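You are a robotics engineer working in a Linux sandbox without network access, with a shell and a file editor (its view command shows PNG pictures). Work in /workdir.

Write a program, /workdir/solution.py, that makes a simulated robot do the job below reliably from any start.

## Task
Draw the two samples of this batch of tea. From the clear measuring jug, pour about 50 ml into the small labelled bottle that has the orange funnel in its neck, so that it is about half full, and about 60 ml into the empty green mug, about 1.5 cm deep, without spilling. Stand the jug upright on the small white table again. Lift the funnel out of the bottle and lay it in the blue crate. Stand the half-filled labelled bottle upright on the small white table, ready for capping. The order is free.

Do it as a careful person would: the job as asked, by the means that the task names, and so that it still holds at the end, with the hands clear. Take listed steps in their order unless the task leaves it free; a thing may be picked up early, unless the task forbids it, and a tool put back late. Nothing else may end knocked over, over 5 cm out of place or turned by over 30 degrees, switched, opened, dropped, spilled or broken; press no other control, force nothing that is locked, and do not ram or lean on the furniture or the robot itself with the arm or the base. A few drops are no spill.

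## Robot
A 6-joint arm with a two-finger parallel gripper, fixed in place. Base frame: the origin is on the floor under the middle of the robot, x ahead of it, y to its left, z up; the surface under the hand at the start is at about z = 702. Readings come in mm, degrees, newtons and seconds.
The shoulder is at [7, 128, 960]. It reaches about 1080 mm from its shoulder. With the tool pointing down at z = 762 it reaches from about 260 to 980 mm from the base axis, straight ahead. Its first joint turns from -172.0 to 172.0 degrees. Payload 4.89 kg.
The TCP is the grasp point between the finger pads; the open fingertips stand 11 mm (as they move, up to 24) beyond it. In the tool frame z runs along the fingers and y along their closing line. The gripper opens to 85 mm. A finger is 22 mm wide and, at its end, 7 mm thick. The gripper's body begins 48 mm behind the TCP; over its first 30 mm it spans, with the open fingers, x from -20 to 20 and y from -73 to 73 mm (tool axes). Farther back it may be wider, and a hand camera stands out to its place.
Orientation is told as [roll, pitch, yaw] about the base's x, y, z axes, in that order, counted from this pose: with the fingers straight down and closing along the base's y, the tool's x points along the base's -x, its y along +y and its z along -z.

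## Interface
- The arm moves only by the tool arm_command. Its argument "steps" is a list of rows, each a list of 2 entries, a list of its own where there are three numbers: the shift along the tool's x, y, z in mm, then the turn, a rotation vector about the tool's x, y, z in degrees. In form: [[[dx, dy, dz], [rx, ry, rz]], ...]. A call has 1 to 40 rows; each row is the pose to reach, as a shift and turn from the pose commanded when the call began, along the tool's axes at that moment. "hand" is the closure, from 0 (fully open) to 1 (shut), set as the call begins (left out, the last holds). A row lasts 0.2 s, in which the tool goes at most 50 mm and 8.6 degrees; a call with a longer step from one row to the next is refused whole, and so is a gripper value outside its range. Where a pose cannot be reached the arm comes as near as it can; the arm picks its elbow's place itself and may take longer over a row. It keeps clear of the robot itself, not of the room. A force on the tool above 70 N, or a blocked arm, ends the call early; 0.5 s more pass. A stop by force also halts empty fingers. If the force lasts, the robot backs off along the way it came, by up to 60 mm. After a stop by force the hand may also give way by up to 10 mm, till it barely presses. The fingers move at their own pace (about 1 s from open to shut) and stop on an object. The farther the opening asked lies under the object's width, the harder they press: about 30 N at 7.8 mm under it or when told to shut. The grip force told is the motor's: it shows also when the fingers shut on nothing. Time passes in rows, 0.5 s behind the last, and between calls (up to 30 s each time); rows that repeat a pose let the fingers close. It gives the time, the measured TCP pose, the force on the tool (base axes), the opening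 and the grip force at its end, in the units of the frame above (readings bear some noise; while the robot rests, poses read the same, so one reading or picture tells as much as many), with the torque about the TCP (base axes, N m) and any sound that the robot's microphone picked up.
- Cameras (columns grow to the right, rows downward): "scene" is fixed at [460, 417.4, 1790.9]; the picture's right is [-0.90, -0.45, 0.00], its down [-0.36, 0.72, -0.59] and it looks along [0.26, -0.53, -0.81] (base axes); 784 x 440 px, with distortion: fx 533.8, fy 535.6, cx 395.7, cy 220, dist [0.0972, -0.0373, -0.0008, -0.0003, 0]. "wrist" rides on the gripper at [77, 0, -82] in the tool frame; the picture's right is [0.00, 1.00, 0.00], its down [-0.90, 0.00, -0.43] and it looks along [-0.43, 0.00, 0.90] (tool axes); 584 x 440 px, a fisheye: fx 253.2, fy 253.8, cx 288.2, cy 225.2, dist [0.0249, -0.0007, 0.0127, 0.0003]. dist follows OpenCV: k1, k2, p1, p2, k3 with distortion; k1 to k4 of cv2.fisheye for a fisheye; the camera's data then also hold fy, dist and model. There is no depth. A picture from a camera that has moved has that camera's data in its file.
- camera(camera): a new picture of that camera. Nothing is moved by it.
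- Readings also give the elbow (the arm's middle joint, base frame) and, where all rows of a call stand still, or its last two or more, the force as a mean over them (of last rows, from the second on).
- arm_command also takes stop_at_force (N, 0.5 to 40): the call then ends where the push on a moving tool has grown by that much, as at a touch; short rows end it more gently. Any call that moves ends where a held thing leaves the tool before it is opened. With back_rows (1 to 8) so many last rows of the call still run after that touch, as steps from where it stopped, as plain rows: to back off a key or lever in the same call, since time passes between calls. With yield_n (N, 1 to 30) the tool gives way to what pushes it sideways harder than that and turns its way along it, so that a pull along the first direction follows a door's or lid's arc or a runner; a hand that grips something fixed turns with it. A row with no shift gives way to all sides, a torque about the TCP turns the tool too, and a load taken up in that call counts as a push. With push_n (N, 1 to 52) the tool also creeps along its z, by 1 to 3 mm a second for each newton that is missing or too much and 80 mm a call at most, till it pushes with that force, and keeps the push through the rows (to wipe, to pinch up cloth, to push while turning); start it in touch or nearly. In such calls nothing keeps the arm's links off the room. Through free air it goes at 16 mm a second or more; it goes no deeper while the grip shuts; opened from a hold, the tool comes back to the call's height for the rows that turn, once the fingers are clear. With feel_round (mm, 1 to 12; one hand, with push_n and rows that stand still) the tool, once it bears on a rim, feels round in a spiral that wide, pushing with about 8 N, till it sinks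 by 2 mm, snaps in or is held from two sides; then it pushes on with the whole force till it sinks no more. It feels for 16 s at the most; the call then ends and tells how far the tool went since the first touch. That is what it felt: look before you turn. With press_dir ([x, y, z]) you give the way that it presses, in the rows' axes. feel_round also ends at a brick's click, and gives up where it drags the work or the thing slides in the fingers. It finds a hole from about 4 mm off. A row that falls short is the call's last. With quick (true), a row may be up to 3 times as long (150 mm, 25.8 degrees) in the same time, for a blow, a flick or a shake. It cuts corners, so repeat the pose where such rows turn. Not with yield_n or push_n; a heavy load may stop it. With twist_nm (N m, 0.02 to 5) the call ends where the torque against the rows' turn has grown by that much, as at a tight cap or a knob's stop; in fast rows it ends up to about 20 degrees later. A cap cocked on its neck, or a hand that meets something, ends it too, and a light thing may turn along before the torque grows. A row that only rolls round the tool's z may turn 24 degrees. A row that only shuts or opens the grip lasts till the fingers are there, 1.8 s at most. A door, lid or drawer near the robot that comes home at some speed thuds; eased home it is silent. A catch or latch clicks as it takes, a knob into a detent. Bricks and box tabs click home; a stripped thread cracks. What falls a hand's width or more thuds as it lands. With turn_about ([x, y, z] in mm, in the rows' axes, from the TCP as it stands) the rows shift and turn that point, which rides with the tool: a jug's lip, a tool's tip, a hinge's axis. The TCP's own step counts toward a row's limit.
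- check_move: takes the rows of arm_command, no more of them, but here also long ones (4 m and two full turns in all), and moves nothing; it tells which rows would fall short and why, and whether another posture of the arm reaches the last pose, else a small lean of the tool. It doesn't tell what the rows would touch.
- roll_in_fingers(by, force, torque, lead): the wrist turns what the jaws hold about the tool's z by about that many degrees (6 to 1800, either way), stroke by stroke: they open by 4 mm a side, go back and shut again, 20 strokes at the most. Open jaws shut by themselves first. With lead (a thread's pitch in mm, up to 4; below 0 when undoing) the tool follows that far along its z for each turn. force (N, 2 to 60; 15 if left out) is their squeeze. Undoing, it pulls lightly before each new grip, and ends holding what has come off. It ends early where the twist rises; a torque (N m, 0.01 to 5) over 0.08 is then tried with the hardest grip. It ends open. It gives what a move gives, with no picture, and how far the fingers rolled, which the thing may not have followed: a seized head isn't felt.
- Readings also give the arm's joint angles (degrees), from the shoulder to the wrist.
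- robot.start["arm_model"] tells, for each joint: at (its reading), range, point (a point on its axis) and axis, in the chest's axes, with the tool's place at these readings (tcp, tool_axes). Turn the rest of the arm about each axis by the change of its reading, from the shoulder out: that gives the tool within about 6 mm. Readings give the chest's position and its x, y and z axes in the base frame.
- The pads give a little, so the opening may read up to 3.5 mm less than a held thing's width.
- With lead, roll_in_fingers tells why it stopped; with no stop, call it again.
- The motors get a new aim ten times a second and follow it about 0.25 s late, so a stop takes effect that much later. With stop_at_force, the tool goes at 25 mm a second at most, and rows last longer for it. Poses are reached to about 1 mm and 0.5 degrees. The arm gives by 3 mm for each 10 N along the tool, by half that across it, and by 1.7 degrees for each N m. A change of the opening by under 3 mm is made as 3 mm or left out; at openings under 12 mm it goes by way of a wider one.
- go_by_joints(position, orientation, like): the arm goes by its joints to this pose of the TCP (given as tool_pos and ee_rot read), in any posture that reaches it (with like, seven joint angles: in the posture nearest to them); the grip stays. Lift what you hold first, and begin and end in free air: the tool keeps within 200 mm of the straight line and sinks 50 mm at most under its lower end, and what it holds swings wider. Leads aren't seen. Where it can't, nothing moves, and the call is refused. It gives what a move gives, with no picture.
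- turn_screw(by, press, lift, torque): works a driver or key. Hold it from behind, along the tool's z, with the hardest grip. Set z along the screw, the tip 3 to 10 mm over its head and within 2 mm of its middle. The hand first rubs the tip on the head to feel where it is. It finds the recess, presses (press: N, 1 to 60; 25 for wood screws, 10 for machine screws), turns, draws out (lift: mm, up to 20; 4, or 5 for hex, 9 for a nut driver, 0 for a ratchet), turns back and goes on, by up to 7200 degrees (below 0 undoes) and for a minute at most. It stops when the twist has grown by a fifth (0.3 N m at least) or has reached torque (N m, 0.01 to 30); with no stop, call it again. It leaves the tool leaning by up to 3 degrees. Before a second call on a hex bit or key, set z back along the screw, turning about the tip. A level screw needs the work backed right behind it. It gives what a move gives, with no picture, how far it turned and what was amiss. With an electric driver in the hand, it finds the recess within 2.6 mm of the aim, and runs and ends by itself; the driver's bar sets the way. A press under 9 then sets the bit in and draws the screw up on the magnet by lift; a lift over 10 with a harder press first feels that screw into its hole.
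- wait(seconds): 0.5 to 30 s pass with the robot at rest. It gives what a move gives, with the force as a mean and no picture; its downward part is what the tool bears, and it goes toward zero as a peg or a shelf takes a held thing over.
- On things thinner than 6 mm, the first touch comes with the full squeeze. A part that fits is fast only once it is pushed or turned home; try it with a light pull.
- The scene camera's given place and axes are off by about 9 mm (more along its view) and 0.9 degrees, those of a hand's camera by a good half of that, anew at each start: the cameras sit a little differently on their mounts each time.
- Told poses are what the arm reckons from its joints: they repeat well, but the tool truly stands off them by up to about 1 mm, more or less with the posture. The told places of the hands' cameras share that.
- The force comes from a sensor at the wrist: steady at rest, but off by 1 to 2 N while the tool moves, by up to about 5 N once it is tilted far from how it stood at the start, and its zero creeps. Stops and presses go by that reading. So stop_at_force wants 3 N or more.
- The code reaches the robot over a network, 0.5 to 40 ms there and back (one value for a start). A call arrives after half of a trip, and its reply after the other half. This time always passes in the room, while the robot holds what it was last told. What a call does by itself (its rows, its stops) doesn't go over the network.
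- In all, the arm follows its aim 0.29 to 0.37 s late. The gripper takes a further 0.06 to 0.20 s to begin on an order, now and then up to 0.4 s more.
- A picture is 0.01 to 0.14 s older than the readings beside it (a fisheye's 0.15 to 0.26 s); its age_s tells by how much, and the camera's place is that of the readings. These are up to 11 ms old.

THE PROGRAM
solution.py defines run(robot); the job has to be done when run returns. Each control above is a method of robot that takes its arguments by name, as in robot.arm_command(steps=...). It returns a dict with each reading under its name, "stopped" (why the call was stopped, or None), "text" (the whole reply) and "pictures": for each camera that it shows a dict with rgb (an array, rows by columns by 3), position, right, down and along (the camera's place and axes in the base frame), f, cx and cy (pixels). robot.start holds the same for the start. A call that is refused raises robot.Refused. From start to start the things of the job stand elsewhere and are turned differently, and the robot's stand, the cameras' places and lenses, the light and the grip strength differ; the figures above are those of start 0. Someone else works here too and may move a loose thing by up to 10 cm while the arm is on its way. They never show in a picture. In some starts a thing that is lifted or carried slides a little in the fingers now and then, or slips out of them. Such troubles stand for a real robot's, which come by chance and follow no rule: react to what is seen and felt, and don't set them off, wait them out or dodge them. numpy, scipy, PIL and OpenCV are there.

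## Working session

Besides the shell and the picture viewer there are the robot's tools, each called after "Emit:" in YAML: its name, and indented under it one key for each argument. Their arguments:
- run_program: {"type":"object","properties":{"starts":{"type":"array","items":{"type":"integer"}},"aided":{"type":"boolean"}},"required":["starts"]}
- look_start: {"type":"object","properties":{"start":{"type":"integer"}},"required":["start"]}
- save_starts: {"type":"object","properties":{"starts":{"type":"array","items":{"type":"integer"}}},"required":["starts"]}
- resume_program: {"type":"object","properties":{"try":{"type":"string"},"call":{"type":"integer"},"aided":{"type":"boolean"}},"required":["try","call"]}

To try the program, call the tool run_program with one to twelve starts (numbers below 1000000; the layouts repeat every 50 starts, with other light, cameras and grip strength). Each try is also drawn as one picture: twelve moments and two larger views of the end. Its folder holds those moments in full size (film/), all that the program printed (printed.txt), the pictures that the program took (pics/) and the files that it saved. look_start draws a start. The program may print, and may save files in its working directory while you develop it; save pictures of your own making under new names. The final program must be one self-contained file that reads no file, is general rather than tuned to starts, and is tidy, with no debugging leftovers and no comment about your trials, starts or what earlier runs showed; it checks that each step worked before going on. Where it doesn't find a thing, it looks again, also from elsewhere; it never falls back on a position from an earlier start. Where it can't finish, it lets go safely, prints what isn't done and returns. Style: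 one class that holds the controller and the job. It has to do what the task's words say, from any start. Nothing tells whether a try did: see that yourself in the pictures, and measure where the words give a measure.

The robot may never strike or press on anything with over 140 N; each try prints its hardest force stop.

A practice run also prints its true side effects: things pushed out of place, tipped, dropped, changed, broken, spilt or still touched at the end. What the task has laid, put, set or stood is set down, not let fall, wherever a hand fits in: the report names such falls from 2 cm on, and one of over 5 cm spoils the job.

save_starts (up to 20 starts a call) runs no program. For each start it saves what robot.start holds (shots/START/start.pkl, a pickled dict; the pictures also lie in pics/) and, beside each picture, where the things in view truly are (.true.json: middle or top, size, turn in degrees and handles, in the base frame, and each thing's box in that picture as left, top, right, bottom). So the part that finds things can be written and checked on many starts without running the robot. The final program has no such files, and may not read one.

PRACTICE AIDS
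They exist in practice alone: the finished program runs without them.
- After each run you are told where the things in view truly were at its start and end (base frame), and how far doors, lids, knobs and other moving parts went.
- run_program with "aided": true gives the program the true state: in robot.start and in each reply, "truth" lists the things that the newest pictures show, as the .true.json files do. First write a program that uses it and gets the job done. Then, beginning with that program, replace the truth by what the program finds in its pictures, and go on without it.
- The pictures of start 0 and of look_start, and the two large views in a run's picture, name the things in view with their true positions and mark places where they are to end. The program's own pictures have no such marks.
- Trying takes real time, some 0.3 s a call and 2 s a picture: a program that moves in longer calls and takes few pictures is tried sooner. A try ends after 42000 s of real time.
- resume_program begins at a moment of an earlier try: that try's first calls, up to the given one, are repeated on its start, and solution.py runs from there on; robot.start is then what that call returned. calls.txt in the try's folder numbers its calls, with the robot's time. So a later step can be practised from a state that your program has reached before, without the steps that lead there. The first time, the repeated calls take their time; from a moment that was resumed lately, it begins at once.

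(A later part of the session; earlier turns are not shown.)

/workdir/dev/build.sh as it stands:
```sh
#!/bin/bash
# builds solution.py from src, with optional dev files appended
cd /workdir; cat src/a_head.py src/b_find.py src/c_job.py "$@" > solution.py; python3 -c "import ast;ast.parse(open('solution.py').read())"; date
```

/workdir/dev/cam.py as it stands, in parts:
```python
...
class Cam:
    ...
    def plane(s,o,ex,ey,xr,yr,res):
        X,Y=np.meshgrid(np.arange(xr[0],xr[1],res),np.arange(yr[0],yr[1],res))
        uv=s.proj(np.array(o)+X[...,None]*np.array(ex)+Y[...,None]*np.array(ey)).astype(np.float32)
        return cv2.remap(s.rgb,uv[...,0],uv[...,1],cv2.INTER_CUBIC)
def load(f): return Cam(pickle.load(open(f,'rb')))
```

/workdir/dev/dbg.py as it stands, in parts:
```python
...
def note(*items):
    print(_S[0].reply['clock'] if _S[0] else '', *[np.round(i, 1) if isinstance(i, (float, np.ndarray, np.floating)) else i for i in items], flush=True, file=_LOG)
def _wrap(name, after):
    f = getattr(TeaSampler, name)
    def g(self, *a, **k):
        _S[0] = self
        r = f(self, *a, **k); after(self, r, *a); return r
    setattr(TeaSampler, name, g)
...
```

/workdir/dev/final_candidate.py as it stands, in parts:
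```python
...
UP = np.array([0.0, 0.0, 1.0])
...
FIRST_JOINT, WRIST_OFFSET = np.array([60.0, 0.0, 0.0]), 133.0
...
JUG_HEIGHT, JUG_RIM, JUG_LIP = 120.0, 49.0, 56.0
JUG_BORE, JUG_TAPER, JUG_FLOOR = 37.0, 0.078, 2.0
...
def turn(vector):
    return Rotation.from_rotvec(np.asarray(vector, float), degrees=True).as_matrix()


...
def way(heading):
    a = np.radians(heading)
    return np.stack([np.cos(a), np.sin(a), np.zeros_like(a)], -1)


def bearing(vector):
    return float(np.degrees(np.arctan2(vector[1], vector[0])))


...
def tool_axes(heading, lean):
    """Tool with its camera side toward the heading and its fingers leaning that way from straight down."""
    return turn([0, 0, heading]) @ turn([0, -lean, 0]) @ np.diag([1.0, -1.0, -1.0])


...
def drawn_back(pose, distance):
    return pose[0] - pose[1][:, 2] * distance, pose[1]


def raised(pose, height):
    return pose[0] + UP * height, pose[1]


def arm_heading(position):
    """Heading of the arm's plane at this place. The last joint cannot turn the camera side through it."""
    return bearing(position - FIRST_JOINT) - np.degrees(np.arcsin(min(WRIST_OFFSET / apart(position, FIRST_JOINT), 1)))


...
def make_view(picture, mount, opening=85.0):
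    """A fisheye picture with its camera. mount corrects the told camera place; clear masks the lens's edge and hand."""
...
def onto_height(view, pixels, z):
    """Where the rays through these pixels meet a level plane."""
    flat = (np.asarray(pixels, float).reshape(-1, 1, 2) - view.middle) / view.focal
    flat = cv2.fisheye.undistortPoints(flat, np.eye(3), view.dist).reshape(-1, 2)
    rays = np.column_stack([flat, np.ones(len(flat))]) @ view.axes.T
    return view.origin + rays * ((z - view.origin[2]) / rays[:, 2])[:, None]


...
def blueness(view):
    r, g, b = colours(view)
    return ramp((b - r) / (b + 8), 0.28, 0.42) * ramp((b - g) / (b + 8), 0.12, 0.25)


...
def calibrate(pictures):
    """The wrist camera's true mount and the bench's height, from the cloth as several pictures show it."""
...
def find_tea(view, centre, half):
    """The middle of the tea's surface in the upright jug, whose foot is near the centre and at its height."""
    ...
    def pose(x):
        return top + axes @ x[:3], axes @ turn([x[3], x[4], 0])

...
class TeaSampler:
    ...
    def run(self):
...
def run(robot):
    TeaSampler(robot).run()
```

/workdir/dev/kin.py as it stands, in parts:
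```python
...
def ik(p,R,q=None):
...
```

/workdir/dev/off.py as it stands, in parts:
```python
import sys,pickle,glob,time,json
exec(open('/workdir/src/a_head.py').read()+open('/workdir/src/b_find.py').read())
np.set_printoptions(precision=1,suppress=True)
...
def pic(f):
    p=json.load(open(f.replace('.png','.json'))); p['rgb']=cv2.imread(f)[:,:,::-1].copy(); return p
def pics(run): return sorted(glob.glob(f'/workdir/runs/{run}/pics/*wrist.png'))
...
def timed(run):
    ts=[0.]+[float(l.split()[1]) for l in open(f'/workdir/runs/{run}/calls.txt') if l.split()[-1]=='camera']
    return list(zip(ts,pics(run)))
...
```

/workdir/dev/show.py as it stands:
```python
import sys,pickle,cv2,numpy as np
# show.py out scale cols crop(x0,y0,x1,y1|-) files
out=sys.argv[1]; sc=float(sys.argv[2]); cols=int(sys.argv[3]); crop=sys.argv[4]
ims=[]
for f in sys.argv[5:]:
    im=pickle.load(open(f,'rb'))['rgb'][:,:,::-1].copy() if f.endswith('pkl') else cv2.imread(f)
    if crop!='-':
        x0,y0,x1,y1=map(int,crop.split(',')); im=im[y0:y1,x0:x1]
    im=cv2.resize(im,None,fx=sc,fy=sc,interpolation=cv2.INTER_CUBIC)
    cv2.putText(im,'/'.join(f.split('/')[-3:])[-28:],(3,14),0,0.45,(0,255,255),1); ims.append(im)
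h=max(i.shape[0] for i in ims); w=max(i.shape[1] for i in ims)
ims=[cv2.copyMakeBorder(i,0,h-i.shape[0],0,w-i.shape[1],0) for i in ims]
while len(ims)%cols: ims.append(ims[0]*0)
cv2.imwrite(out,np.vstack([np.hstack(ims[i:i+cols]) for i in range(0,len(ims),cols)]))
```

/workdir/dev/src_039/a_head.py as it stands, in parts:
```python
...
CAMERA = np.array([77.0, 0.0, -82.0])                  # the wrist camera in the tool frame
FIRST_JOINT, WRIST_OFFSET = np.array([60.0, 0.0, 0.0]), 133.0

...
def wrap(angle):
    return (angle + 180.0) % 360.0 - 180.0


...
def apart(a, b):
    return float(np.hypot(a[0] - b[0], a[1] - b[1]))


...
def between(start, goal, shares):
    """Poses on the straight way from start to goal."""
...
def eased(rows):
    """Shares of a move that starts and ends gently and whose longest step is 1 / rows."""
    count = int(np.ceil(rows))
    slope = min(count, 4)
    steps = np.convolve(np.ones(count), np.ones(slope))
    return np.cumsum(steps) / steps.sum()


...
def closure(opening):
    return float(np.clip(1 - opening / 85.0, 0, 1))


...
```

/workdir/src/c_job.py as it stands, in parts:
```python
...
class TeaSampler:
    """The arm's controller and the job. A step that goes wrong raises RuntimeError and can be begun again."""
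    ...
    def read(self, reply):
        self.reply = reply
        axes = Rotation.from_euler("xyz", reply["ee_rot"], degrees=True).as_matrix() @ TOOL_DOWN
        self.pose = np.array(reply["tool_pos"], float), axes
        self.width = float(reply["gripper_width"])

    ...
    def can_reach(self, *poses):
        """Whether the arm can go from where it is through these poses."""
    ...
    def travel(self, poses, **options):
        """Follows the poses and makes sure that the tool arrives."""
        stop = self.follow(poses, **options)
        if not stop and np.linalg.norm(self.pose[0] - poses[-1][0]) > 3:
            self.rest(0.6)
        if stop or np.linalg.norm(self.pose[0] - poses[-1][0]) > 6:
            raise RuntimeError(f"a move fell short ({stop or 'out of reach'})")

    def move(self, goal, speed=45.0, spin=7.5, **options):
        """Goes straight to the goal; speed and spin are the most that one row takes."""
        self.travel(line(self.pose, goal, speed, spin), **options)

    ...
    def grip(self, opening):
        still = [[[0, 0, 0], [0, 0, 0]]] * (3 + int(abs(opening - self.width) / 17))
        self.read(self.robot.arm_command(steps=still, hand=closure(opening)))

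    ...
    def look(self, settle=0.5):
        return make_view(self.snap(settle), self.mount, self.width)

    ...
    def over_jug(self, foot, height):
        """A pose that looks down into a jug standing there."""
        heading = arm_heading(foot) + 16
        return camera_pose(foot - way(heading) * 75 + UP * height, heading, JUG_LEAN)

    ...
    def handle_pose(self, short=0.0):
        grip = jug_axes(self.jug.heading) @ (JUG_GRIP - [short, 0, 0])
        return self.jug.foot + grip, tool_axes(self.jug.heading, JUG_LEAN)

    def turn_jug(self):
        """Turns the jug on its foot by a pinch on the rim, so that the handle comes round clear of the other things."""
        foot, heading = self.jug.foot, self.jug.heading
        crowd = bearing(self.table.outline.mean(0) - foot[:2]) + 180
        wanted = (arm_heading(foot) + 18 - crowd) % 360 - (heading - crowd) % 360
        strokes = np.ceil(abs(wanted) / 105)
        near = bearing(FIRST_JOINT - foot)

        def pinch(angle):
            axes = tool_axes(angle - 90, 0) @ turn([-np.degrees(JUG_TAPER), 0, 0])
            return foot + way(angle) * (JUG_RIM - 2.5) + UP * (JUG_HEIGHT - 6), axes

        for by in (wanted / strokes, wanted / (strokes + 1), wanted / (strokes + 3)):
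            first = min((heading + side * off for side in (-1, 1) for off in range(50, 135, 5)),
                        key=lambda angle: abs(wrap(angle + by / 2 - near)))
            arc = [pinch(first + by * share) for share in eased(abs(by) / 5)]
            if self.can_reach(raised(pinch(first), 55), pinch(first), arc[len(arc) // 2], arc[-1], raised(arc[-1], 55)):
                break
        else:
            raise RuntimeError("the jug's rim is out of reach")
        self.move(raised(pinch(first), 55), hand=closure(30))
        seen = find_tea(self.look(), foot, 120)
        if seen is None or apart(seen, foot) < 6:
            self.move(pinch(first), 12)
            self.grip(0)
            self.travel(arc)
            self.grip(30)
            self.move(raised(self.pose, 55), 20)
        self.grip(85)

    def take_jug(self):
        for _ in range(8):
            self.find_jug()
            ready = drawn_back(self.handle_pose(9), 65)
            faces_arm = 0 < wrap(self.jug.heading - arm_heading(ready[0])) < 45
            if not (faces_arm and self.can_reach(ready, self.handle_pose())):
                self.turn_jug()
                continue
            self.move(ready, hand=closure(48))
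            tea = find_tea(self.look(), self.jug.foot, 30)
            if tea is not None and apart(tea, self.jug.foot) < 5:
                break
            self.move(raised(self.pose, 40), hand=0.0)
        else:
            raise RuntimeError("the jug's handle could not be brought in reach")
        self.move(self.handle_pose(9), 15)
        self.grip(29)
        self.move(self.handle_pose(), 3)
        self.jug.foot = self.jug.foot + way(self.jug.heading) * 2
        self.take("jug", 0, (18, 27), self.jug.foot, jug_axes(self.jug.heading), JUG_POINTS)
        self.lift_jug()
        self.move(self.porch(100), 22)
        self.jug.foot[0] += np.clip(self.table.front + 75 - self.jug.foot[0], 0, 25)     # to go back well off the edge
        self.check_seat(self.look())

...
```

View /tmp/a.png

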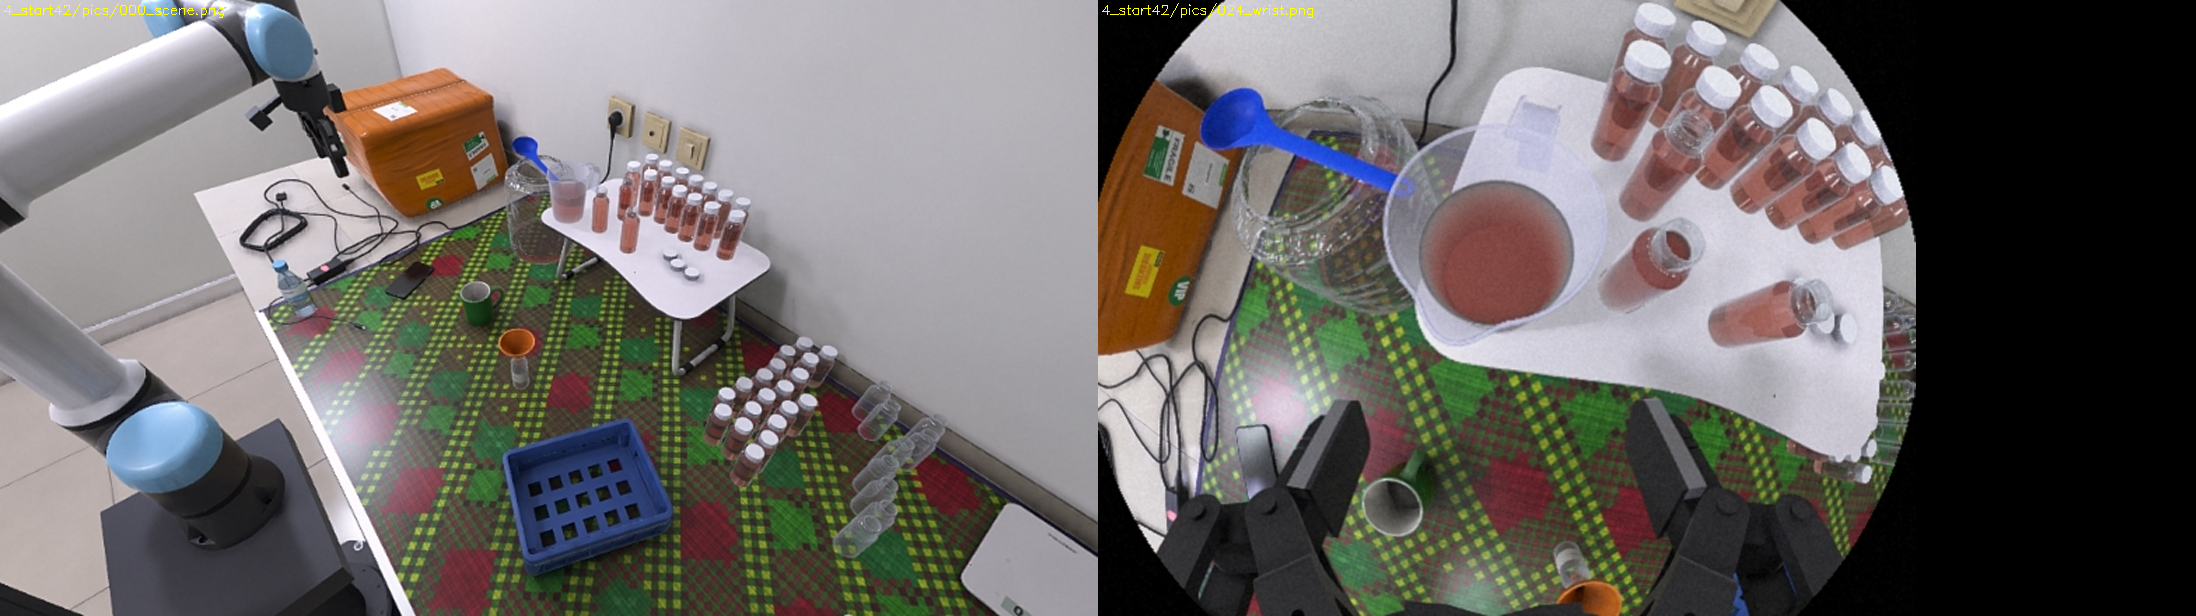

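```bash
cd /workdir; cat dev/kin.py; sed -n 1,60p dev/t_room.py; grep -n check_move runs/044_start42/calls.txt | head -4; grep -h "" runs/043_start6205/log.txt | head -14; cat dev/tab.py | head -20
```

```text
import numpy as np, pickle
from scipy.spatial.transform import Rotation as Rot
m=pickle.load(open('/workdir/shots/0/start.pkl','rb'))['arm_model']
I=[0,1,3,4,5,6]; AT=np.array(m['at'])[I]; PT=np.array(m['point'])[I]+[0,0,960]; AX=np.array(m['axis'])[I]; AX/=np.linalg.norm(AX,axis=1)[:,None]; RG=np.array(m['range'])[I]
TP=np.array(m['tcp'])+[0,0,960]; TR=np.array(m['tool_axes']).T
def fk(q):
    R=np.eye(3); t=np.zeros(3); ps=[]; ax=[]
    for i in range(6):
        ps.append(R@PT[i]+t); ax.append(R@AX[i])
        Q=Rot.from_rotvec(AX[i]*np.radians(q[i]-AT[i])).as_matrix()
        t=t+R@(PT[i]-Q@PT[i]); R=R@Q
    return R@TP+t,R@TR,np.array(ps),np.array(ax)
def ik(p,R,q=None):
    q=np.array([0,20,70,100,90,0.]) if q is None else np.array(q,float)
    for it in range(80):
        a,B,ps,ax=fk(q); e=np.r_[p-a,200*Rot.from_matrix(R@B.T).as_rotvec()]
        if np.linalg.norm(e)<.2: break
        J=np.vstack([np.cross(ax,a-ps).T,200*ax.T]); d=np.degrees(np.linalg.solve(J.T@J+100*np.eye(6),J.T@e))
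        q+=d*min(1,20/np.abs(d).max()); q[2]=max(q[2],2)
    q[5]=(q[5]+180)%360-180
    return q,np.linalg.norm(e)
exec(open('/workdir/dev/off.py').read()+open('/workdir/src/c_job.py').read())
import os
def layouts():
    for s in range(40):
        T={}
        for c in ('scene','wrist'):
            for t in json.load(open(f'/workdir/shots/{s}/pics/000_{c}.true.json'))['things']: T[t['name']]=t
        g=lambda n:np.array(T[n].get('centre',T[n].get('top')),float)
        yield s,g('labelled sample bottle'),g('tasting mug')-21*way(T['tasting mug']['yaw']),g('crate'),T['crate']['yaw']
def make(b,m,c,ch,front):
    s=TeaSampler.__new__(TeaSampler); s.bench=702.; s.lag=0; s.held=None; s.width=85
    s.places={'mug':at_height(m,797),'funnel':at_height(b,853)}; s.crate=SimpleNamespace(middle=at_height(c,787),heading=ch%180)
    s.table=SimpleNamespace(front=front); s.pose=(np.array([500,0,1200.]),tool_axes(20,10)); s.can_reach=lambda *p:True
    return s
def test(s):
    out={}
    s.held=SimpleNamespace(name='jug',points=JUG_POINTS,foot=(-JUG_GRIP)@tool_axes(0,35),axes=tool_axes(0,35).T)
    for v,vol in ((MUG,369),(FUNNEL,307)):
        s.volume=vol
        try:
            h=s.pour_heading(v); f=brim_tilt(vol)-7
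            out[v.name]=(round(h-arm_heading(s.places[v.name])),round(s.room_for(s.way_in(v,h,f)+s.pour_path(v,h,[f,f+16]),but=[v.name])))
        except RuntimeError: out[v.name]=None
    s.held=None; p=s.places['funnel']
    g=s.funnel_grip(p); out['fgrip']=g and (round(tool_heading(g[1])-arm_heading(p)),round(s.room_for(g,['funnel'])))
    del s.places['funnel']; s.places['bottle']=at_height(p,810); foot=at_height(p,702)
    g=s.bottle_grip(foot,60); out['bgrip']=g and (round(tool_heading(g[1])-arm_heading(p)),round(np.degrees(np.arccos(-g[1][1][2,2]))),round(s.room_for(g,['bottle'])))
    return out
if __name__=='__main__':
  L_=list(layouts()); rng=np.random.default_rng(0)
  if 'real' in sys.argv:
    for n,b,m,c,ch in L_:
        o=test(make(b,m,c,ch,b[0]+240))
        if None in o.values() or min(v[-1] for v in o.values())<13 or o['bgrip'][1]!=35: print(n,round(apart(b,m)),o)
  else:
    bad=0;N=0
    while N<int(sys.argv[1]):
        n,b,m,c,ch=L_[rng.integers(40)]; front=b[0]+240; b=b.copy(); c=c.copy()
        m=b+way(rng.uniform(35,185))*rng.uniform(115,300)
        d=way(rng.uniform(0,360))*rng.uniform(40,100); k=rng.integers(4)
        if k==0: m=m+d
        if k==1: b=b+d
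        if k==2: c=c+d
        s=make(b,m,c,ch,front)
        if apart(b,m)<100 or s.beside_crate(m)<55 or s.beside_crate(b)<45 or m[0]>front+10: continue
        N+=1; o=test(s)
        if None in o.values(): bad+=1; print(k,b[:2],front,(m-b)[:2],round(apart(b,m)),'crate gap',round(s.beside_crate(m)),round(s.beside_crate(b)),o)
    print(bad,N)
21:21 26.9 s check_move
22:22 26.9 s check_move
23:23 27.0 s check_move
33:33 37.0 s check_move
24.4 survey [-1.1 -1.5 -5.7  0.2  0.4 -0.1] 701.9 [401.6 233.2] [570.2  -0.6] [ 585. -260.] 18.0
34.4   tea find_jug [ 862.6  184.8 1026.2]
37.3   tea find_jug [ 862.   184.7 1026.1]
37.3 jug [862.  184.7 948.9] 180.6
41.0   tea turn_jug [ 863.2  185.6 1026.4]
62.6   tea find_jug [ 861.7  183.6 1026.5]
65.1   tea find_jug [ 861.4  183.3 1026.2]
65.1 jug [861.4 183.3 948.9] 276.7
69.0   tea turn_jug [ 862.4  184.4 1026.5]
91.5   tea find_jug [ 858.8  182.  1026.6]
93.9   tea find_jug [ 858.2  181.9 1026.2]
93.9 jug [858.2 181.9 948.9] 21.6
96.6   tea take_jug [ 858.2  181.6 1026. ]
104.5 take jug 22.2 32.4
import json,pickle,glob,os
for s in sorted(int(x) for x in os.listdir('shots')):
    d=pickle.load(open(f'shots/{s}/start.pkl','rb'))
    T={}
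    for c in ('scene','wrist'):
        for t in json.load(open(f'shots/{s}/pics/000_{c}.true.json'))['things']: T[t['name']]=t
    f=lambda n:(str([int(v) for v in T[n].get('centre',T[n].get('top'))])+' '+str(int(T[n]['yaw']))) if n in T else '-'
    print(s,'jug',f('measuring jug'),'bot',f('labelled sample bottle'),'mug',f('tasting mug'),'tab',f('white lap table'),'crate',f('crate'),'cam',d['pictures']['scene']['position'].round(),'tool',[int(v) for v in d['tool_pos']], d['chest position'])
```

```bash
cd /workdir/dev; cat > t_pinch.py <<'E'
from off import *
import kin
def ok(pose):
    q,e=kin.ik(pose[0],pose[1],[bearing(pose[0])-8,40,40,90,90,0]); return e<1 and q[2]>2.5
def margin(pose):
    d=way(arm_heading(pose[0])); lo,hi=-150,200
    for _ in range(8):
        mid=(lo+hi)/2
        if ok((pose[0]+d*mid,pose[1])): lo=mid
        else: hi=mid
    return round(lo)
def pinch(foot,angle,lean=0):
    axes = tool_axes(angle - 90, lean) 
    axes = turn(way(angle+90)*np.degrees(JUG_TAPER)) @ axes
    return foot + way(angle) * (JUG_RIM - 2.5) + UP * (JUG_HEIGHT - 6), axes
if __name__=='__main__':
    a=pinch(np.zeros(3),30); b=tool_axes(30 - 90, 0) @ turn([-np.degrees(JUG_TAPER), 0, 0]); print('same',np.abs(a[1]-b).max())
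    for foot in ([862,185,949],[921.5,138,949],[925,188,949]):
        foot=np.array(foot,float); print(foot,'near',bearing(FIRST_JOINT-foot)%360)
        for up in (0,25,55):
            print(' up',up,[(a,margin(raised(pinch(foot,a),up))) for a in range(90,291,20)])
        for lean in (-25,-15,15,25):
            print(' lean',lean,[(a,margin(drawn_back(pinch(foot,a,lean),35))) for a in range(90,291,20)])
E
python3 t_pinch.py; python3 - <<'E'
import json,os
for s in sorted(int(x) for x in os.listdir('/workdir/shots')):
    T={}
    for c in ('scene','wrist'):
        for t in json.load(open(f'/workdir/shots/{s}/pics/000_{c}.true.json'))['things']: T[t['name']]=t
    j=T.get('measuring jug'); b=T['labelled sample bottle']['centre']
    if j and abs(j['yaw']-10)>2 : print(s,[round(j['centre'][i]-b[i]) for i in (0,1)],j['yaw'],b[:2])
E
```

```text
same 1.1102230246251565e-16
[862. 185. 949.] near 192.9893990722776
 up 0 [(90, 10), (110, 35), (130, 58), (150, 78), (170, 92), (190, 97), (210, 95), (230, 82), (250, 63), (270, 40), (290, 17)]
 up 25 [(90, -2), (110, 22), (130, 47), (150, 66), (170, 80), (190, 85), (210, 82), (230, 70), (250, 51), (270, 28), (290, 4)]
 up 55 [(90, -19), (110, 6), (130, 30), (150, 51), (170, 65), (190, 70), (210, 66), (230, 55), (250, 36), (270, 13), (290, -12)]
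 lean -25 [(90, -140), (110, -120), (130, -84), (150, -35), (170, 22), (190, 81), (210, 128), (230, 159), (250, 170), (270, 163), (290, 137)]
 lean -15 [(90, -90), (110, -68), (130, -35), (150, 3), (170, 44), (190, 82), (210, 110), (230, 123), (250, 123), (270, 110), (290, 84)]
 lean 15 [(90, 77), (110, 103), (130, 119), (150, 122), (170, 110), (190, 84), (210, 50), (230, 10), (250, -28), (270, -61), (290, -84)]
 lean 25 [(90, 129), (110, 158), (130, 169), (150, 159), (170, 130), (190, 84), (210, 29), (230, -26), (250, -75), (270, -112), (290, -135)]
[921.5 138.  949. ] near 189.1006521269405
 up 0 [(90, -35), (110, -11), (130, 13), (150, 32), (170, 44), (190, 47), (210, 43), (230, 29), (250, 10), (270, -15), (290, -38)]
 up 25 [(90, -47), (110, -23), (130, 0), (150, 20), (170, 32), (190, 36), (210, 30), (230, 17), (250, -2), (270, -26), (290, -50)]
 up 55 [(90, -64), (110, -39), (130, -16), (150, 3), (170, 17), (190, 20), (210, 15), (230, 2), (250, -19), (270, -42), (290, -67)]
 lean -25 [(90, -150), (110, -150), (130, -125), (150, -75), (170, -16), (190, 40), (210, 84), (230, 111), (250, 119), (270, 110), (290, 81)]
 lean -15 [(90, -136), (110, -112), (130, -79), (150, -39), (170, 2), (190, 37), (210, 62), (230, 74), (250, 71), (270, 55), (290, 28)]
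 lean 15 [(90, 32), (110, 58), (130, 71), (150, 71), (170, 56), (190, 29), (210, -6), (230, -46), (250, -84), (270, -116), (290, -138)]
 lean 25 [(90, 85), (110, 111), (130, 119), (150, 106), (170, 73), (190, 25), (210, -31), (230, -84), (250, -132), (270, -150), (290, -150)]
[925. 188. 949.] near 192.2620237504761
 up 0 [(90, -52), (110, -27), (130, -4), (150, 15), (170, 29), (190, 35), (210, 30), (230, 18), (250, 0), (270, -23), (290, -47)]
 up 25 [(90, -65), (110, -39), (130, -16), (150, 4), (170, 18), (190, 22), (210, 20), (230, 7), (250, -12), (270, -35), (290, -60)]
 up 55 [(90, -80), (110, -56), (130, -32), (150, -12), (170, 2), (190, 7), (210, 3), (230, -9), (250, -28), (270, -52), (290, -75)]
 lean -25 [(90, -150), (110, -150), (130, -146), (150, -97), (170, -39), (190, 18), (210, 65), (230, 96), (250, 107), (270, 99), (290, 74)]
 lean -15 [(90, -150), (110, -129), (130, -97), (150, -58), (170, -17), (190, 20), (210, 47), (230, 61), (250, 61), (270, 46), (290, 20)]
 lean 15 [(90, 14), (110, 41), (130, 58), (150, 59), (170, 47), (190, 21), (210, -13), (230, -53), (250, -91), (270, -124), (290, -147)]
 lean 25 [(90, 67), (110, 95), (130, 106), (150, 96), (170, 67), (190, 21), (210, -34), (230, -88), (250, -138), (270, -150), (290, -150)]
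5 [309, 186] 180.0 [570.0, 0.0]
17 [304, 196] 179.0 [570.0, -50.0]
25 [339, 182] -179.0 [570.0, -50.0]
2005 [309, 186] 180.0 [570.0, 0.0]
2017 [304, 196] 179.0 [570.0, -50.0]
2025 [339, 182] -180.0 [570.0, -50.0]
3005 [309, 186] 180.0 [570.0, 0.0]
3017 [304, 196] 179.0 [570.0, -50.0]
3025 [339, 182] -179.0 [570.0, -50.0]
4005 [309, 186] 180.0 [570.0, 0.0]
4017 [304, 196] 179.0 [570.0, -50.0]
4025 [339, 182] -179.0 [570.0, -50.0]
```

```bash
cd /workdir/dev; python3 - <<'E'
from off import *
names=set()
for s in (0,5,17,25,3):
    for c in ('scene','wrist'):
        for t in json.load(open(f'/workdir/shots/{s}/pics/000_{c}.true.json'))['things']: names.add(t['name'])
print(names)
P=[pic(f) for f in pics('044_start42')]
m=calibrate(P[1:5])[0]; print(m)
V=[make_view(p,m) for p in P[5:8]]
# ladle: blue blob, its two ends in each view
rays=[]
for v in V:
    b=(blueness(v)>0.6).astype(np.uint8); b[260:]=0; b[:,300:]=0
    n,l,st,_=cv2.connectedComponentsWithStats(b); k=1+st[1:,4].argmax(); ys,xs=np.nonzero(l==k)
    d=cv2.distanceTransform((l==k).astype(np.uint8),cv2.DIST_L2,5); by,bx=np.unravel_index(d.argmax(),d.shape)
    i=np.hypot(xs-bx,ys-by).argmax(); print(v.origin,(bx,by),(xs[i],ys[i]))
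    q=onto_height(v,[(bx,by),(xs[i],ys[i])],900)-v.origin; rays.append((v.origin,q/np.linalg.norm(q,axis=1)[:,None]))
for k,n in enumerate(('bowl','tip')):
    A=sum(np.eye(3)-np.outer(r[k],r[k]) for o,r in rays); b=sum((np.eye(3)-np.outer(r[k],r[k]))@o for o,r in rays); print(n,np.linalg.solve(A,b))
E
ls ../runs/043_start6205/film
```

```text
{'tasting mug', 'crate', 'measuring jug', 'labelled sample bottle', 'white lap table', 'blue bottle cap', 'open tea bottle', 'small orange funnel'}
[ 3.3 -3.  10.4  0.3 -0.1  0.4]
[ 726.1  -40.7 1318.8] (np.int64(125), np.int64(42)) (np.int64(197), np.int64(69))
[ 891.3   80.3 1284.2] (np.int64(96), np.int64(136)) (np.int64(201), np.int64(180))
[ 855.4  114.8 1208.9] (np.int64(100), np.int64(84)) (np.int64(213), np.int64(127))
bowl [1009.8  428.1  993.3]
tip [978.3 230.7 968.5]
00_0s.png
01_18s.png
02_43s.png
03_63s.png
04_79s.png
05_96s.png
06_120s.png
07_146s.png
08_177s.png
09_210s.png
10_261s.png
11_309s.png
```

```bash
cd /workdir && cp -r src dev/src_044 && python3 - <<'E'
p='src/c_job.py'; s=open(p).read()
a=s.index('    def turn_jug(self):'); b=s.index('    def take_jug(self):')
s=s[:a]+'''    def rim_pinch(self, angle, lean):
        """The fingers across the jug's wall at that angle, leaning in the wall's plane."""
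        axes = turn(way(angle + 90) * np.degrees(JUG_TAPER)) @ tool_axes(angle - 90, lean)
        return self.jug.foot + way(angle) * (JUG_RIM - 2.5) + UP * (JUG_HEIGHT - 6), axes

    def turning_stroke(self):
        """The longest pinch in reach that brings the handle round, away from the other things on the table."""
        foot, heading = self.jug.foot, self.jug.heading
        crowd = bearing(self.table.outline.mean(0) - foot[:2])
        wanted = (arm_heading(foot) + 198 - crowd) % 360 - (heading + 180 - crowd) % 360
        firsts = [heading + side * off for side in (-1, 1) for off in range(50, 135, 4)]
        for by in wanted / (np.ceil(abs(wanted) / 105) + np.array([0, 1, 2, 4])):
            angles = [first + by * np.r_[0, eased(abs(by) / 5)] for first in firsts]
            arcs = [[self.rim_pinch(angle, lean) for angle in arc] for arc in angles for lean in (0, 20, -20)
                    if min(abs(wrap(arc - crowd))) > 45 and min(abs(wrap(arc - 90 - arm_heading(foot)))) > 12]
            arcs.sort(key=lambda arc: max(apart(drawn_back(pose, WRIST_LENGTH)[0], FIRST_JOINT) for pose in arc))
            for arc in arcs[:2]:
                if self.can_reach(drawn_back(arc[0], 55), arc[0], arc[len(arc) // 2], arc[-1], drawn_back(arc[-1], 55)):
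                    return arc
        raise RuntimeError("the jug's rim is out of reach")

    def turn_jug(self):
        """Turns the jug on its foot by one stroke, unless it has been moved since it was seen."""
        arc = self.turning_stroke()
        self.move(drawn_back(arc[0], 55), hand=closure(30))
        seen = find_tea(self.look(), self.jug.foot, 120)
        if seen is None or apart(seen, self.jug.foot) < 6:
            self.move(arc[0], 12)
            self.grip(0)
            self.travel(arc[1:])
            self.grip(30)
            self.move(drawn_back(self.pose, 55), 20)
        self.grip(85)

'''+s[b:]
open(p,'w').write(s)
p='src/a_head.py'; s=open(p).read()
a='FIRST_JOINT, WRIST_OFFSET = np.array([60.0, 0.0, 0.0]), 133.0'
assert a in s
s=s.replace(a,'FIRST_JOINT, WRIST_OFFSET, WRIST_LENGTH = np.array([60.0, 0.0, 0.0]), 133.0, 242.0')
open(p,'w').write(s)
E
cd dev; cat > t_turn.py <<'E'
exec(open('/workdir/dev/off.py').read()+open('/workdir/src/c_job.py').read())
from t_pinch import ok,margin
import kin
from multiprocessing import Pool
def case(a):
    foot,h,tab=a
    s=TeaSampler.__new__(TeaSampler); s.jug=SimpleNamespace(foot=np.array([*foot,949.]),heading=h)
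    s.table=SimpleNamespace(outline=np.array([tab],float)); out=[]
    def can(*poses):
        path=[p for a,b in zip((s.pose,)+poses,poses) for p in between(a,b,(1/3,2/3,1))]
        return all(ok(p) for p in path)
    s.can_reach=can
    for _ in range(8):
        s.pose=s.over_jug(s.jug.foot,270)
        ready=drawn_back(s.handle_pose(9),65)
        if 0<wrap(s.jug.heading-arm_heading(ready[0]))<45: break
        try: arc=s.turning_stroke()
        except RuntimeError: out.append('FAIL'); break
        a0,a1=(bearing(p[0]-s.jug.foot)%360 for p in (arc[0],arc[-1]))
        back=between(drawn_back(arc[-1],55),s.over_jug(s.jug.foot,345),np.linspace(0,1,7)); there=between(s.pose,drawn_back(arc[0],55),np.linspace(0,1,7))
        out.append('%.0f>%.0f L%.0f m%d/%d/%d'%(a0,a1,np.degrees(np.arcsin(arc[0][1][2,0])),min(margin(p) for p in (arc[0],arc[-1],drawn_back(arc[0],55),drawn_back(arc[-1],55))),min(map(margin,there)),min(map(margin,back))))
        s.jug.heading+=wrap(a1-a0)
    return foot,h,out,round(s.jug.heading%360)
cases=[((921.5,138),177,(1000,-50)),((862,185),180.6,(950,0)),((856,146),180,(950,-50)),((893,132),181,(950,-50)),((946,197),180,(1000,0)),((946,82),180,(1000,-100))]+[((940,185),h,(1000,0)) for h in (60,90,130,215,250,290,320,350)]+[((972,181),h,(1000,0)) for h in (-5,50,180)]
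with Pool(4) as p:
    for r in p.map(case,cases): print(*r)
E
time python3 t_turn.py
```

```text
(921.5, 138) 177 ['103>170 L20 m59/76/59', '110>177 L20 m46/84/46', '213>247 L-20 m73/33/15', '119>152 L20 m82/91/82'] 18
(862, 185) 180.6 ['107>207 L20 m35/126/35', '147>248 L0 m40/51/30'] 22
(856, 146) 180 ['106>205 L20 m46/143/46', '145>245 L-0 m54/66/44'] 19
(893, 132) 181 ['103>201 L20 m18/106/18', '189>239 L-20 m59/47/47', '103>152 L20 m106/106/112'] 18
(946, 197) 180 ['110>177 L20 m17/44/17', '113>181 L20 m10/48/10', 'FAIL'] 315
(946, 82) 180 ['102>167 L20 m40/62/40', '111>176 L20 m24/70/24', '208>240 L-20 m52/15/-1', '116>149 L20 m66/73/66'] 15
(940, 185) 60 ['158>119 L20 m54/54/62'] 21
(940, 185) 90 ['176>107 L20 m26/26/51'] 21
(940, 185) 130 ['192>242 L-20 m0/-11/-9', '106>173 L20 m32/50/32', '113>180 L20 m18/56/18', '208>242 L-20 m33/6/-9', '122>155 L20 m56/63/56'] 21
(940, 185) 215 ['113>168 L20 m39/56/39', '136>173 L20 m30/67/30', '205>242 L-20 m28/4/-9', '118>155 L20 m56/61/56'] 21
(940, 185) 250 ['116>182 L20 m15/59/15', '210>243 L-20 m36/6/-11', '123>155 L20 m56/63/56'] 21
(940, 185) 290 ['196>242 L-20 m9/-6/-9', '110>155 L20 m54/54/56'] 21
(940, 185) 320 ['210>241 L-20 m36/6/-9', '125>155 L20 m56/65/56'] 21
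(940, 185) 350 ['124>155 L20 m56/65/56'] 21
(972, 181) -5 ['125>151 L20 m29/35/29'] 21
(972, 181) 50 ['152>123 L20 m28/28/33'] 21
(972, 181) 180 ['106>173 L20 m0/20/0', '117>162 L20 m17/29/17', 'FAIL'] 292
real	0m23.775s
user	0m44.750s
sys	0m0.152s
```

```bash
cd /workdir && python3 - <<'E'
p='src/c_job.py'; s=open(p).read()
def rep(a,b):
    global s
    assert s.count(a)==1,(a,s.count(a)); s=s.replace(a,b)
rep('''    def turning_stroke(self):''','''    def way_off(self, pinch):
        """From a pinch up over the rim, and on toward the robot, where the hand can swing round."""
        position, axes = drawn_back(pinch, 55)
        return (position, axes), (position - way(arm_heading(position)) * 90, axes)

    def turning_stroke(self):''')
rep('''self.can_reach(drawn_back(arc[0], 55), arc[0], arc[len(arc) // 2], arc[-1], drawn_back(arc[-1], 55)):''',
'''self.can_reach(*self.way_off(arc[0])[::-1], arc[0], arc[len(arc) // 2], arc[-1], *self.way_off(arc[-1])):''')
rep('''        self.move(drawn_back(arc[0], 55), hand=closure(30))
''','''        for pose in self.way_off(arc[0])[::-1]:
            self.move(pose, hand=closure(30))
''')
rep('''            self.move(drawn_back(self.pose, 55), 20)
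        self.grip(85)

    def take_jug''','''            for pose in self.way_off(self.pose):
                self.move(pose, 20)
        self.grip(85)

    def take_jug''')
s=s.replace('''                if self.can_reach(*self.way_off(arc[0])[::-1], arc[0], arc[len(arc) // 2], arc[-1], *self.way_off(arc[-1])):
''','''                way_in, way_out = self.way_off(arc[0])[::-1], self.way_off(arc[-1])
                if self.can_reach(*way_in, arc[0], arc[len(arc) // 2], arc[-1], *way_out):
''')
open(p,'w').write(s)
p='dev/t_turn.py'; s=open(p).read()
s=s.replace('between(drawn_back(arc[-1],55),','between(s.way_off(arc[-1])[1],').replace('between(s.pose,drawn_back(arc[0],55),','between(s.pose,s.way_off(arc[0])[1],')
s=s.replace("        s.jug.heading+=","        out[-1]+=' q%.0f'%max(abs(kin.ik(p[0],p[1],[5,40,40,90,90,0])[0][5]) for p in (arc[0],arc[-1],*s.way_off(arc[0]),*s.way_off(arc[-1])))\n        s.jug.heading+=")
open(p,'w').write(s)
E
cd dev; python3 t_turn.py
```

```text
(921.5, 138) 177 ['103>170 L20 m59/166/148 q170', '110>177 L20 m46/174/136 q162', '213>247 L-20 m73/93/62 q60', '119>152 L20 m82/179/173 q153'] 18
(862, 185) 180.6 ['107>207 L20 m35/199/125 q170', '147>248 L0 m40/141/99 q130'] 22
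(856, 146) 180 ['106>205 L20 m46/199/136 q167', '145>245 L-0 m54/156/112 q129'] 19
(893, 132) 181 ['103>201 L20 m18/196/108 q169', '189>239 L-20 m59/118/96 q88', '103>152 L20 m106/195/199 q170'] 18
(946, 197) 180 ['110>177 L20 m17/134/107 q166', '113>181 L20 m10/138/100 q163', '205>238 L-20 m17/56/35 q74', '122>156 L20 m47/145/137 q153'] 22
(946, 82) 180 ['102>167 L20 m40/152/130 q167', '111>176 L20 m24/160/114 q157', '208>240 L-20 m52/76/47 q62', '116>149 L20 m66/163/155 q152'] 15
(940, 185) 60 ['158>119 L20 m54/143/152 q155'] 21
(940, 185) 90 ['176>107 L20 m26/117/141 q168'] 21
(940, 185) 130 ['192>242 L-20 m0/61/40 q88', '106>173 L20 m32/140/121 q169', '113>180 L20 m18/147/108 q162', '208>242 L-20 m33/66/40 q69', '122>155 L20 m56/154/145 q153'] 21
(940, 185) 215 ['113>168 L20 m39/147/129 q162', '136>173 L20 m30/156/121 q137', '205>242 L-20 m28/65/40 q73', '118>155 L20 m56/151/145 q156'] 21
(940, 185) 250 ['116>182 L20 m15/149/106 q159', '210>243 L-20 m36/66/40 q68', '123>155 L20 m56/154/145 q152'] 21
(940, 185) 290 ['196>242 L-20 m9/62/40 q84', '110>155 L20 m54/144/145 q166'] 21
(940, 185) 320 ['210>241 L-20 m36/66/41 q67', '125>155 L20 m56/155/145 q150'] 21
(940, 185) 350 ['124>155 L20 m56/155/145 q151'] 21
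(972, 181) -5 ['125>151 L20 m29/125/118 q149'] 21
(972, 181) 50 ['152>123 L20 m28/118/122 q151'] 21
(972, 181) 180 ['106>173 L20 m0/108/91 q169', '117>162 L20 m17/119/107 q158', '214>232 L-20 m11/36/14 q62', '208>231 L-20 m2/35/14 q70', '107>155 L20 m21/111/115 q168'] 21
```

```bash
cd /workdir; cat >> dev/dbg.py <<'E'
_wrap('turning_stroke', lambda s, r: note('  stroke', bearing(r[0][0] - s.jug.foot) % 360, bearing(r[-1][0] - s.jug.foot) % 360, np.degrees(np.arcsin(r[0][1][2, 0]))))
E
dev/build.sh dev/dbg.py; awk 'length>120' src/*.py
```

```text
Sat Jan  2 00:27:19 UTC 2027
```

Emit:
run_program:
  starts: [42,1092,2042,8005,8017,8025]

```text
start 42: the program ran to its end; ended at 344 s after 206 calls; force stops 0; side effects: none; picture: runs/045_start42/film.png
truly, at the start (base frame, mm): measuring jug middle [937.0, 137.0, 1009.0], turned 177.0 degrees; labelled sample bottle middle [620.0, -50.0, 756.0], turned -90.0 degrees; tasting mug middle [678.0, 197.0, 749.0], turned -9.0 degrees; white lap table top [1015.0, -50.0, 949.0], turned -90.0 degrees; small orange funnel middle [620.0, -50.0, 815.0], turned -90.0 degrees; crate top [552.0, -353.0, 714.0], turned -22.0 degrees; blue bottle cap middle [306.0, 524.0, 862.0], turned -70.0 degrees
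truly, at the end (base frame, mm): measuring jug middle [918.0, 137.0, 1009.0], turned 16.0 degrees; labelled sample bottle middle [914.0, -227.0, 1003.0], turned -136.0 degrees; tasting mug middle [678.0, 197.0, 749.0], turned -9.0 degrees; white lap table top [1015.0, -50.0, 949.0], turned -90.0 degrees; small orange funnel middle [520.0, -386.0, 735.0], turned -41.0 degrees; crate top [552.0, -353.0, 714.0], turned -22.0 degrees
truly, parts that move: left table leg turns from 0 (shut) to 99 (open) degrees: -0 at the start, -0 to -0 on the way, -0 at the end; phone side button slides from 0 (shut) to 1 (open) mm: -0 at the start, -0 to -0 on the way, -0 at the end; right table leg turns from 0 (shut) to 99 (open) degrees: -0 at the start, -0 to -0 on the way, -0 at the end
Poured 62 ml into the mug.
Poured 55 ml into the funnel.
The job is done.

start 1092: the program ran to its end; ended at 317 s after 194 calls; force stops 0; side effects: none; picture: runs/045_start1092/film.png
truly, at the start (base frame, mm): measuring jug middle [937.0, 137.0, 1009.0], turned 177.0 degrees; labelled sample bottle middle [620.0, -50.0, 756.0], turned -90.0 degrees; tasting mug middle [678.0, 197.0, 749.0], turned -9.0 degrees; white lap table top [1015.0, -50.0, 949.0], turned -90.0 degrees; small orange funnel middle [620.0, -50.0, 815.0], turned -90.0 degrees; crate top [552.0, -353.0, 714.0], turned -22.0 degrees
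truly, at the end (base frame, mm): measuring jug middle [917.0, 137.0, 1009.0], turned 13.0 degrees; labelled sample bottle middle [914.0, -235.0, 1003.0], turned -135.0 degrees; tasting mug middle [678.0, 197.0, 749.0], turned -9.0 degrees; white lap table top [1015.0, -50.0, 949.0], turned -90.0 degrees; small orange funnel middle [521.0, -388.0, 735.0], turned -40.0 degrees; crate top [552.0, -353.0, 714.0], turned -22.0 degrees
truly, parts that move: left table leg turns from 0 (shut) to 99 (open) degrees: -0 at the start, -0 to -0 on the way, -0 at the end; phone side button slides from 0 (shut) to 1 (open) mm: -0 at the start, -0 to -0 on the way, -0 at the end
Poured 61 ml into the mug.
Poured 55 ml into the funnel.
The job is done.

start 2042: the program ran to its end; ended at 316 s after 194 calls; force stops 0; side effects: none; picture: runs/045_start2042/film.png
truly, at the start (base frame, mm): measuring jug middle [937.0, 137.0, 1009.0], turned 177.0 degrees; labelled sample bottle middle [620.0, -50.0, 756.0], turned -90.0 degrees; tasting mug middle [678.0, 197.0, 749.0], turned -9.0 degrees; white lap table top [1015.0, -50.0, 949.0], turned -90.0 degrees; small orange funnel middle [620.0, -50.0, 815.0], turned -90.0 degrees; crate top [552.0, -353.0, 714.0], turned -22.0 degrees
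truly, at the end (base frame, mm): measuring jug middle [918.0, 138.0, 1009.0], turned 13.0 degrees; labelled sample bottle middle [916.0, -217.0, 1003.0], turned -135.0 degrees; tasting mug middle [678.0, 197.0, 749.0], turned -9.0 degrees; white lap table top [1015.0, -50.0, 949.0], turned -90.0 degrees; small orange funnel middle [521.0, -387.0, 735.0], turned -39.0 degrees; crate top [552.0, -353.0, 714.0], turned -22.0 degrees
truly, parts that move: left table leg turns from 0 (shut) to 99 (open) degrees: -0 at the start, -0 to -0 on the way, -0 at the end; phone side button slides from 0 (shut) to 1 (open) mm: -0 at the start, -0 to -0 on the way, -0 at the end; right table leg turns from 0 (shut) to 99 (open) degrees: -0 at the start, -0 to -0 on the way, -0 at the end
Poured 63 ml into the mug.
Poured 57 ml into the funnel.
The job is done.

start 8005: the program ran to its end; ended at 287 s after 173 calls; force stops 0; side effects: none; picture: runs/045_start8005/film.png
truly, at the start (base frame, mm): measuring jug middle [879.0, 186.0, 1009.0], turned 180.0 degrees; labelled sample bottle middle [570.0, 0.0, 756.0], turned -90.0 degrees; tasting mug middle [406.0, 217.0, 749.0], turned -74.0 degrees; white lap table top [965.0, 0.0, 949.0], turned -90.0 degrees; small orange funnel middle [570.0, 0.0, 815.0], turned -90.0 degrees; crate top [584.0, -262.0, 714.0], turned 19.0 degrees
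truly, at the end (base frame, mm): measuring jug middle [864.0, 178.0, 1009.0], turned 21.0 degrees; labelled sample bottle middle [867.0, -190.0, 1003.0], turned -150.0 degrees; tasting mug middle [406.0, 217.0, 749.0], turned -74.0 degrees; white lap table top [965.0, 0.0, 949.0], turned -90.0 degrees; small orange funnel middle [553.0, -231.0, 735.0], turned -123.0 degrees; crate top [584.0, -262.0, 714.0], turned 19.0 degrees
truly, parts that move: right table leg turns from 0 (shut) to 99 (open) degrees: -0 at the start, -0 to -0 on the way, -0 at the end
Poured 61 ml into the mug.
Poured 56 ml into the funnel.
The job is done.

start 8017: the program ran to its end; ended at 353 s after 218 calls; force stops 0; side effects: none; picture: runs/045_start8017/film.png
truly, at the start (base frame, mm): measuring jug middle [874.0, 146.0, 1009.0], turned 179.0 degrees; labelled sample bottle middle [570.0, -50.0, 756.0], turned -90.0 degrees; tasting mug middle [342.0, -18.0, 749.0], turned -108.0 degrees; white lap table top [965.0, -50.0, 949.0], turned -90.0 degrees; small orange funnel middle [570.0, -50.0, 815.0], turned -90.0 degrees; crate top [515.0, -359.0, 714.0], turned 7.0 degrees
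truly, at the end (base frame, mm): measuring jug middle [866.0, 135.0, 1009.0], turned 18.0 degrees; labelled sample bottle middle [863.0, -238.0, 1003.0], turned -135.0 degrees; tasting mug middle [342.0, -18.0, 749.0], turned -108.0 degrees; white lap table top [965.0, -50.0, 949.0], turned -90.0 degrees; small orange funnel middle [483.0, -329.0, 735.0], turned -134.0 degrees; crate top [515.0, -359.0, 714.0], turned 7.0 degrees
truly, parts that move: right table leg turns from 0 (shut) to 99 (open) degrees: -0 at the start, -0 to -0 on the way, -0 at the end
Poured 63 ml into the mug.
Poured 54 ml into the funnel.
The job is done.

start 8025: the program ran to its end; ended at 304 s after 190 calls; force stops 0; side effects: none; picture: runs/045_start8025/film.png
truly, at the start (base frame, mm): measuring jug middle [909.0, 132.0, 1009.0], turned -180.0 degrees; labelled sample bottle middle [570.0, -50.0, 756.0], turned -90.0 degrees; tasting mug middle [478.0, 154.0, 749.0], turned 64.0 degrees; white lap table top [965.0, -50.0, 949.0], turned -90.0 degrees; small orange funnel middle [570.0, -50.0, 815.0], turned -90.0 degrees; crate top [384.0, -206.0, 714.0], turned -99.0 degrees
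truly, at the end (base frame, mm): measuring jug middle [877.0, 126.0, 1009.0], turned 23.0 degrees; labelled sample bottle middle [863.0, -232.0, 1003.0], turned -135.0 degrees; tasting mug middle [478.0, 154.0, 749.0], turned 64.0 degrees; white lap table top [965.0, -50.0, 949.0], turned -90.0 degrees; small orange funnel middle [354.0, -174.0, 735.0], turned -122.0 degrees; crate top [384.0, -206.0, 714.0], turned -99.0 degrees
truly, parts that move: left table leg turns from 0 (shut) to 99 (open) degrees: -0 at the start, -0 to -0 on the way, -0 at the end
Poured 62 ml into the mug.
Poured 52 ml into the funnel.
The job is done.
```

```bash
cd /workdir; for d in runs/045_*; do echo == $d; grep " jug \[\|stroke\|take jug\|off \|recover\|None" $d/log.txt | cut -c1-150; done
```

```text
== runs/045_start1092
26.6 jug [919.2 137.3 949. ] 178.0
26.6   stroke 104.0 170.7 19.9
55.1 jug [917. 140. 949.] 244.2
55.1   stroke 110.2 177.3 19.9
83.8 jug [914.3 142.1 949. ] 313.9
83.8   stroke 183.9 248.6 -19.9
90.1   tea turn_jug None
116.1 jug [913.8 138.6 949. ] 13.9
126.5 take jug 22.4 31.7
159.8   held [-0.2  0.1 -0.2] [0.  0.1 0. ] None
220.4 down jug [868.1 125. ] 1.3 w 22.4
== runs/045_start2042
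26.5 jug [920.5 137.  949. ] 177.7
26.5   stroke 103.7 170.6 19.9
54.9 jug [918.3 140.4 949. ] 258.9
54.9   stroke 124.9 184.7 19.9
83.7 jug [915.5 143.  949. ] 311.5
83.7   stroke 185.5 252.7 -19.9
90.0   tea turn_jug None
116.4 jug [916.9 139.8 949. ] 14.1
127.0 take jug 22.4 27.6
220.4 down jug [869.8 125. ] 3.1 w 22.4
== runs/045_start42
27.3 jug [920.8 137.6 949. ] 178.1
27.3   stroke 104.1 170.9 19.9
56.7 jug [919.2 140.9 949. ] 246.6
56.7   stroke 112.6 178.5 19.9
86.2 jug [917.4 143.  949. ] 317.6
86.2   stroke 183.6 244.7 -19.9
103.6 jug [917.5 143.2 949. ] 317.9
103.6   stroke 183.9 244.7 -19.9
110.6   tea turn_jug None
137.7 jug [918.9 140.2 949. ] 15.1
148.7 take jug 22.4 32.8
244.9 down jug [870.  125.1] 1.8 w 22.4
== runs/045_start8005
32.5 jug [861.2 184.8 949. ] 180.5
32.5   stroke 106.5 207.1 19.9
64.1 jug [856.9 185.7 949. ] 280.0
64.1   stroke 146.0 247.8 -0.0
97.7 jug [855.7 183.4 949. ] 20.8
108.8 take jug 22.4 35.5
134.3   held [ 0.1  0.5 -0.7] [-0.1  0.2 -0. ] None
192.8 down jug [819.3 161.1] 7.3 w 22.4
== runs/045_start8017
26.9 jug [857.5 144.5 948.9] 179.8
26.9   stroke 105.8 205.3 19.9
57.9 jug [853.9 144.4 948.9] 280.2
57.9   stroke 190.2 239.5 -19.9
64.9   tea turn_jug None
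90.5 jug [854.1 140.9 948.9] 324.0
90.5   stroke 214.0 241.3 -19.9
97.9   tea turn_jug None
122.7 jug [854.5 136.4 948.9] 347.9
122.7   stroke 121.9 152.2 19.9
148.8 jug [854.1 138.3 948.9] 18.3
159.2 take jug 22.4 19.3
230.7   held [-0.8 -0.2 -0.4] [-0.3  0.1  0. ] None
259.6 down jug [818.9 119.4] 2.3 w 22.4
== runs/045_start8025
26.2 jug [892.8 130.9 949. ] 181.0
26.2   stroke 103.0 201.4 19.9
56.0 jug [890.1 132.2 949. ] 281.3
56.0   stroke 163.3 211.6 0.0
85.2 jug [890.2 129.3 949. ] 327.8
85.2   stroke 101.8 151.7 19.9
111.9 jug [890.6 132.  949. ] 22.3
122.1 take jug 22.4 42.4
210.9 down jug [830.9 107.8] 0.5 w 22.7
```

```bash
cd /workdir/dev; grep -n "turn_jug" ../runs/045_start42/log.txt; python3 - <<'E'
from off import *
import subprocess
def at(run,t): return min(timed(run),key=lambda x:abs(x[0]-t))[1]
fs=[at('045_start42',31.5),at('045_start42',93),at('045_start42',110.6),at('045_start2042',54.9),at('045_start1092',55.1),at('045_start42',86.2)]
subprocess.run(['python3','show.py','/tmp/a.png','1.1','3','-']+fs)
E
```

```text
6:31.8   tea turn_jug [ 921.3  138.3 1026.6]
11:61.1   tea turn_jug [ 919.7  141.7 1026.7]
16:93.2   tea turn_jug [ 929.4  126.4 1010.5]
21:110.6   tea turn_jug None
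```

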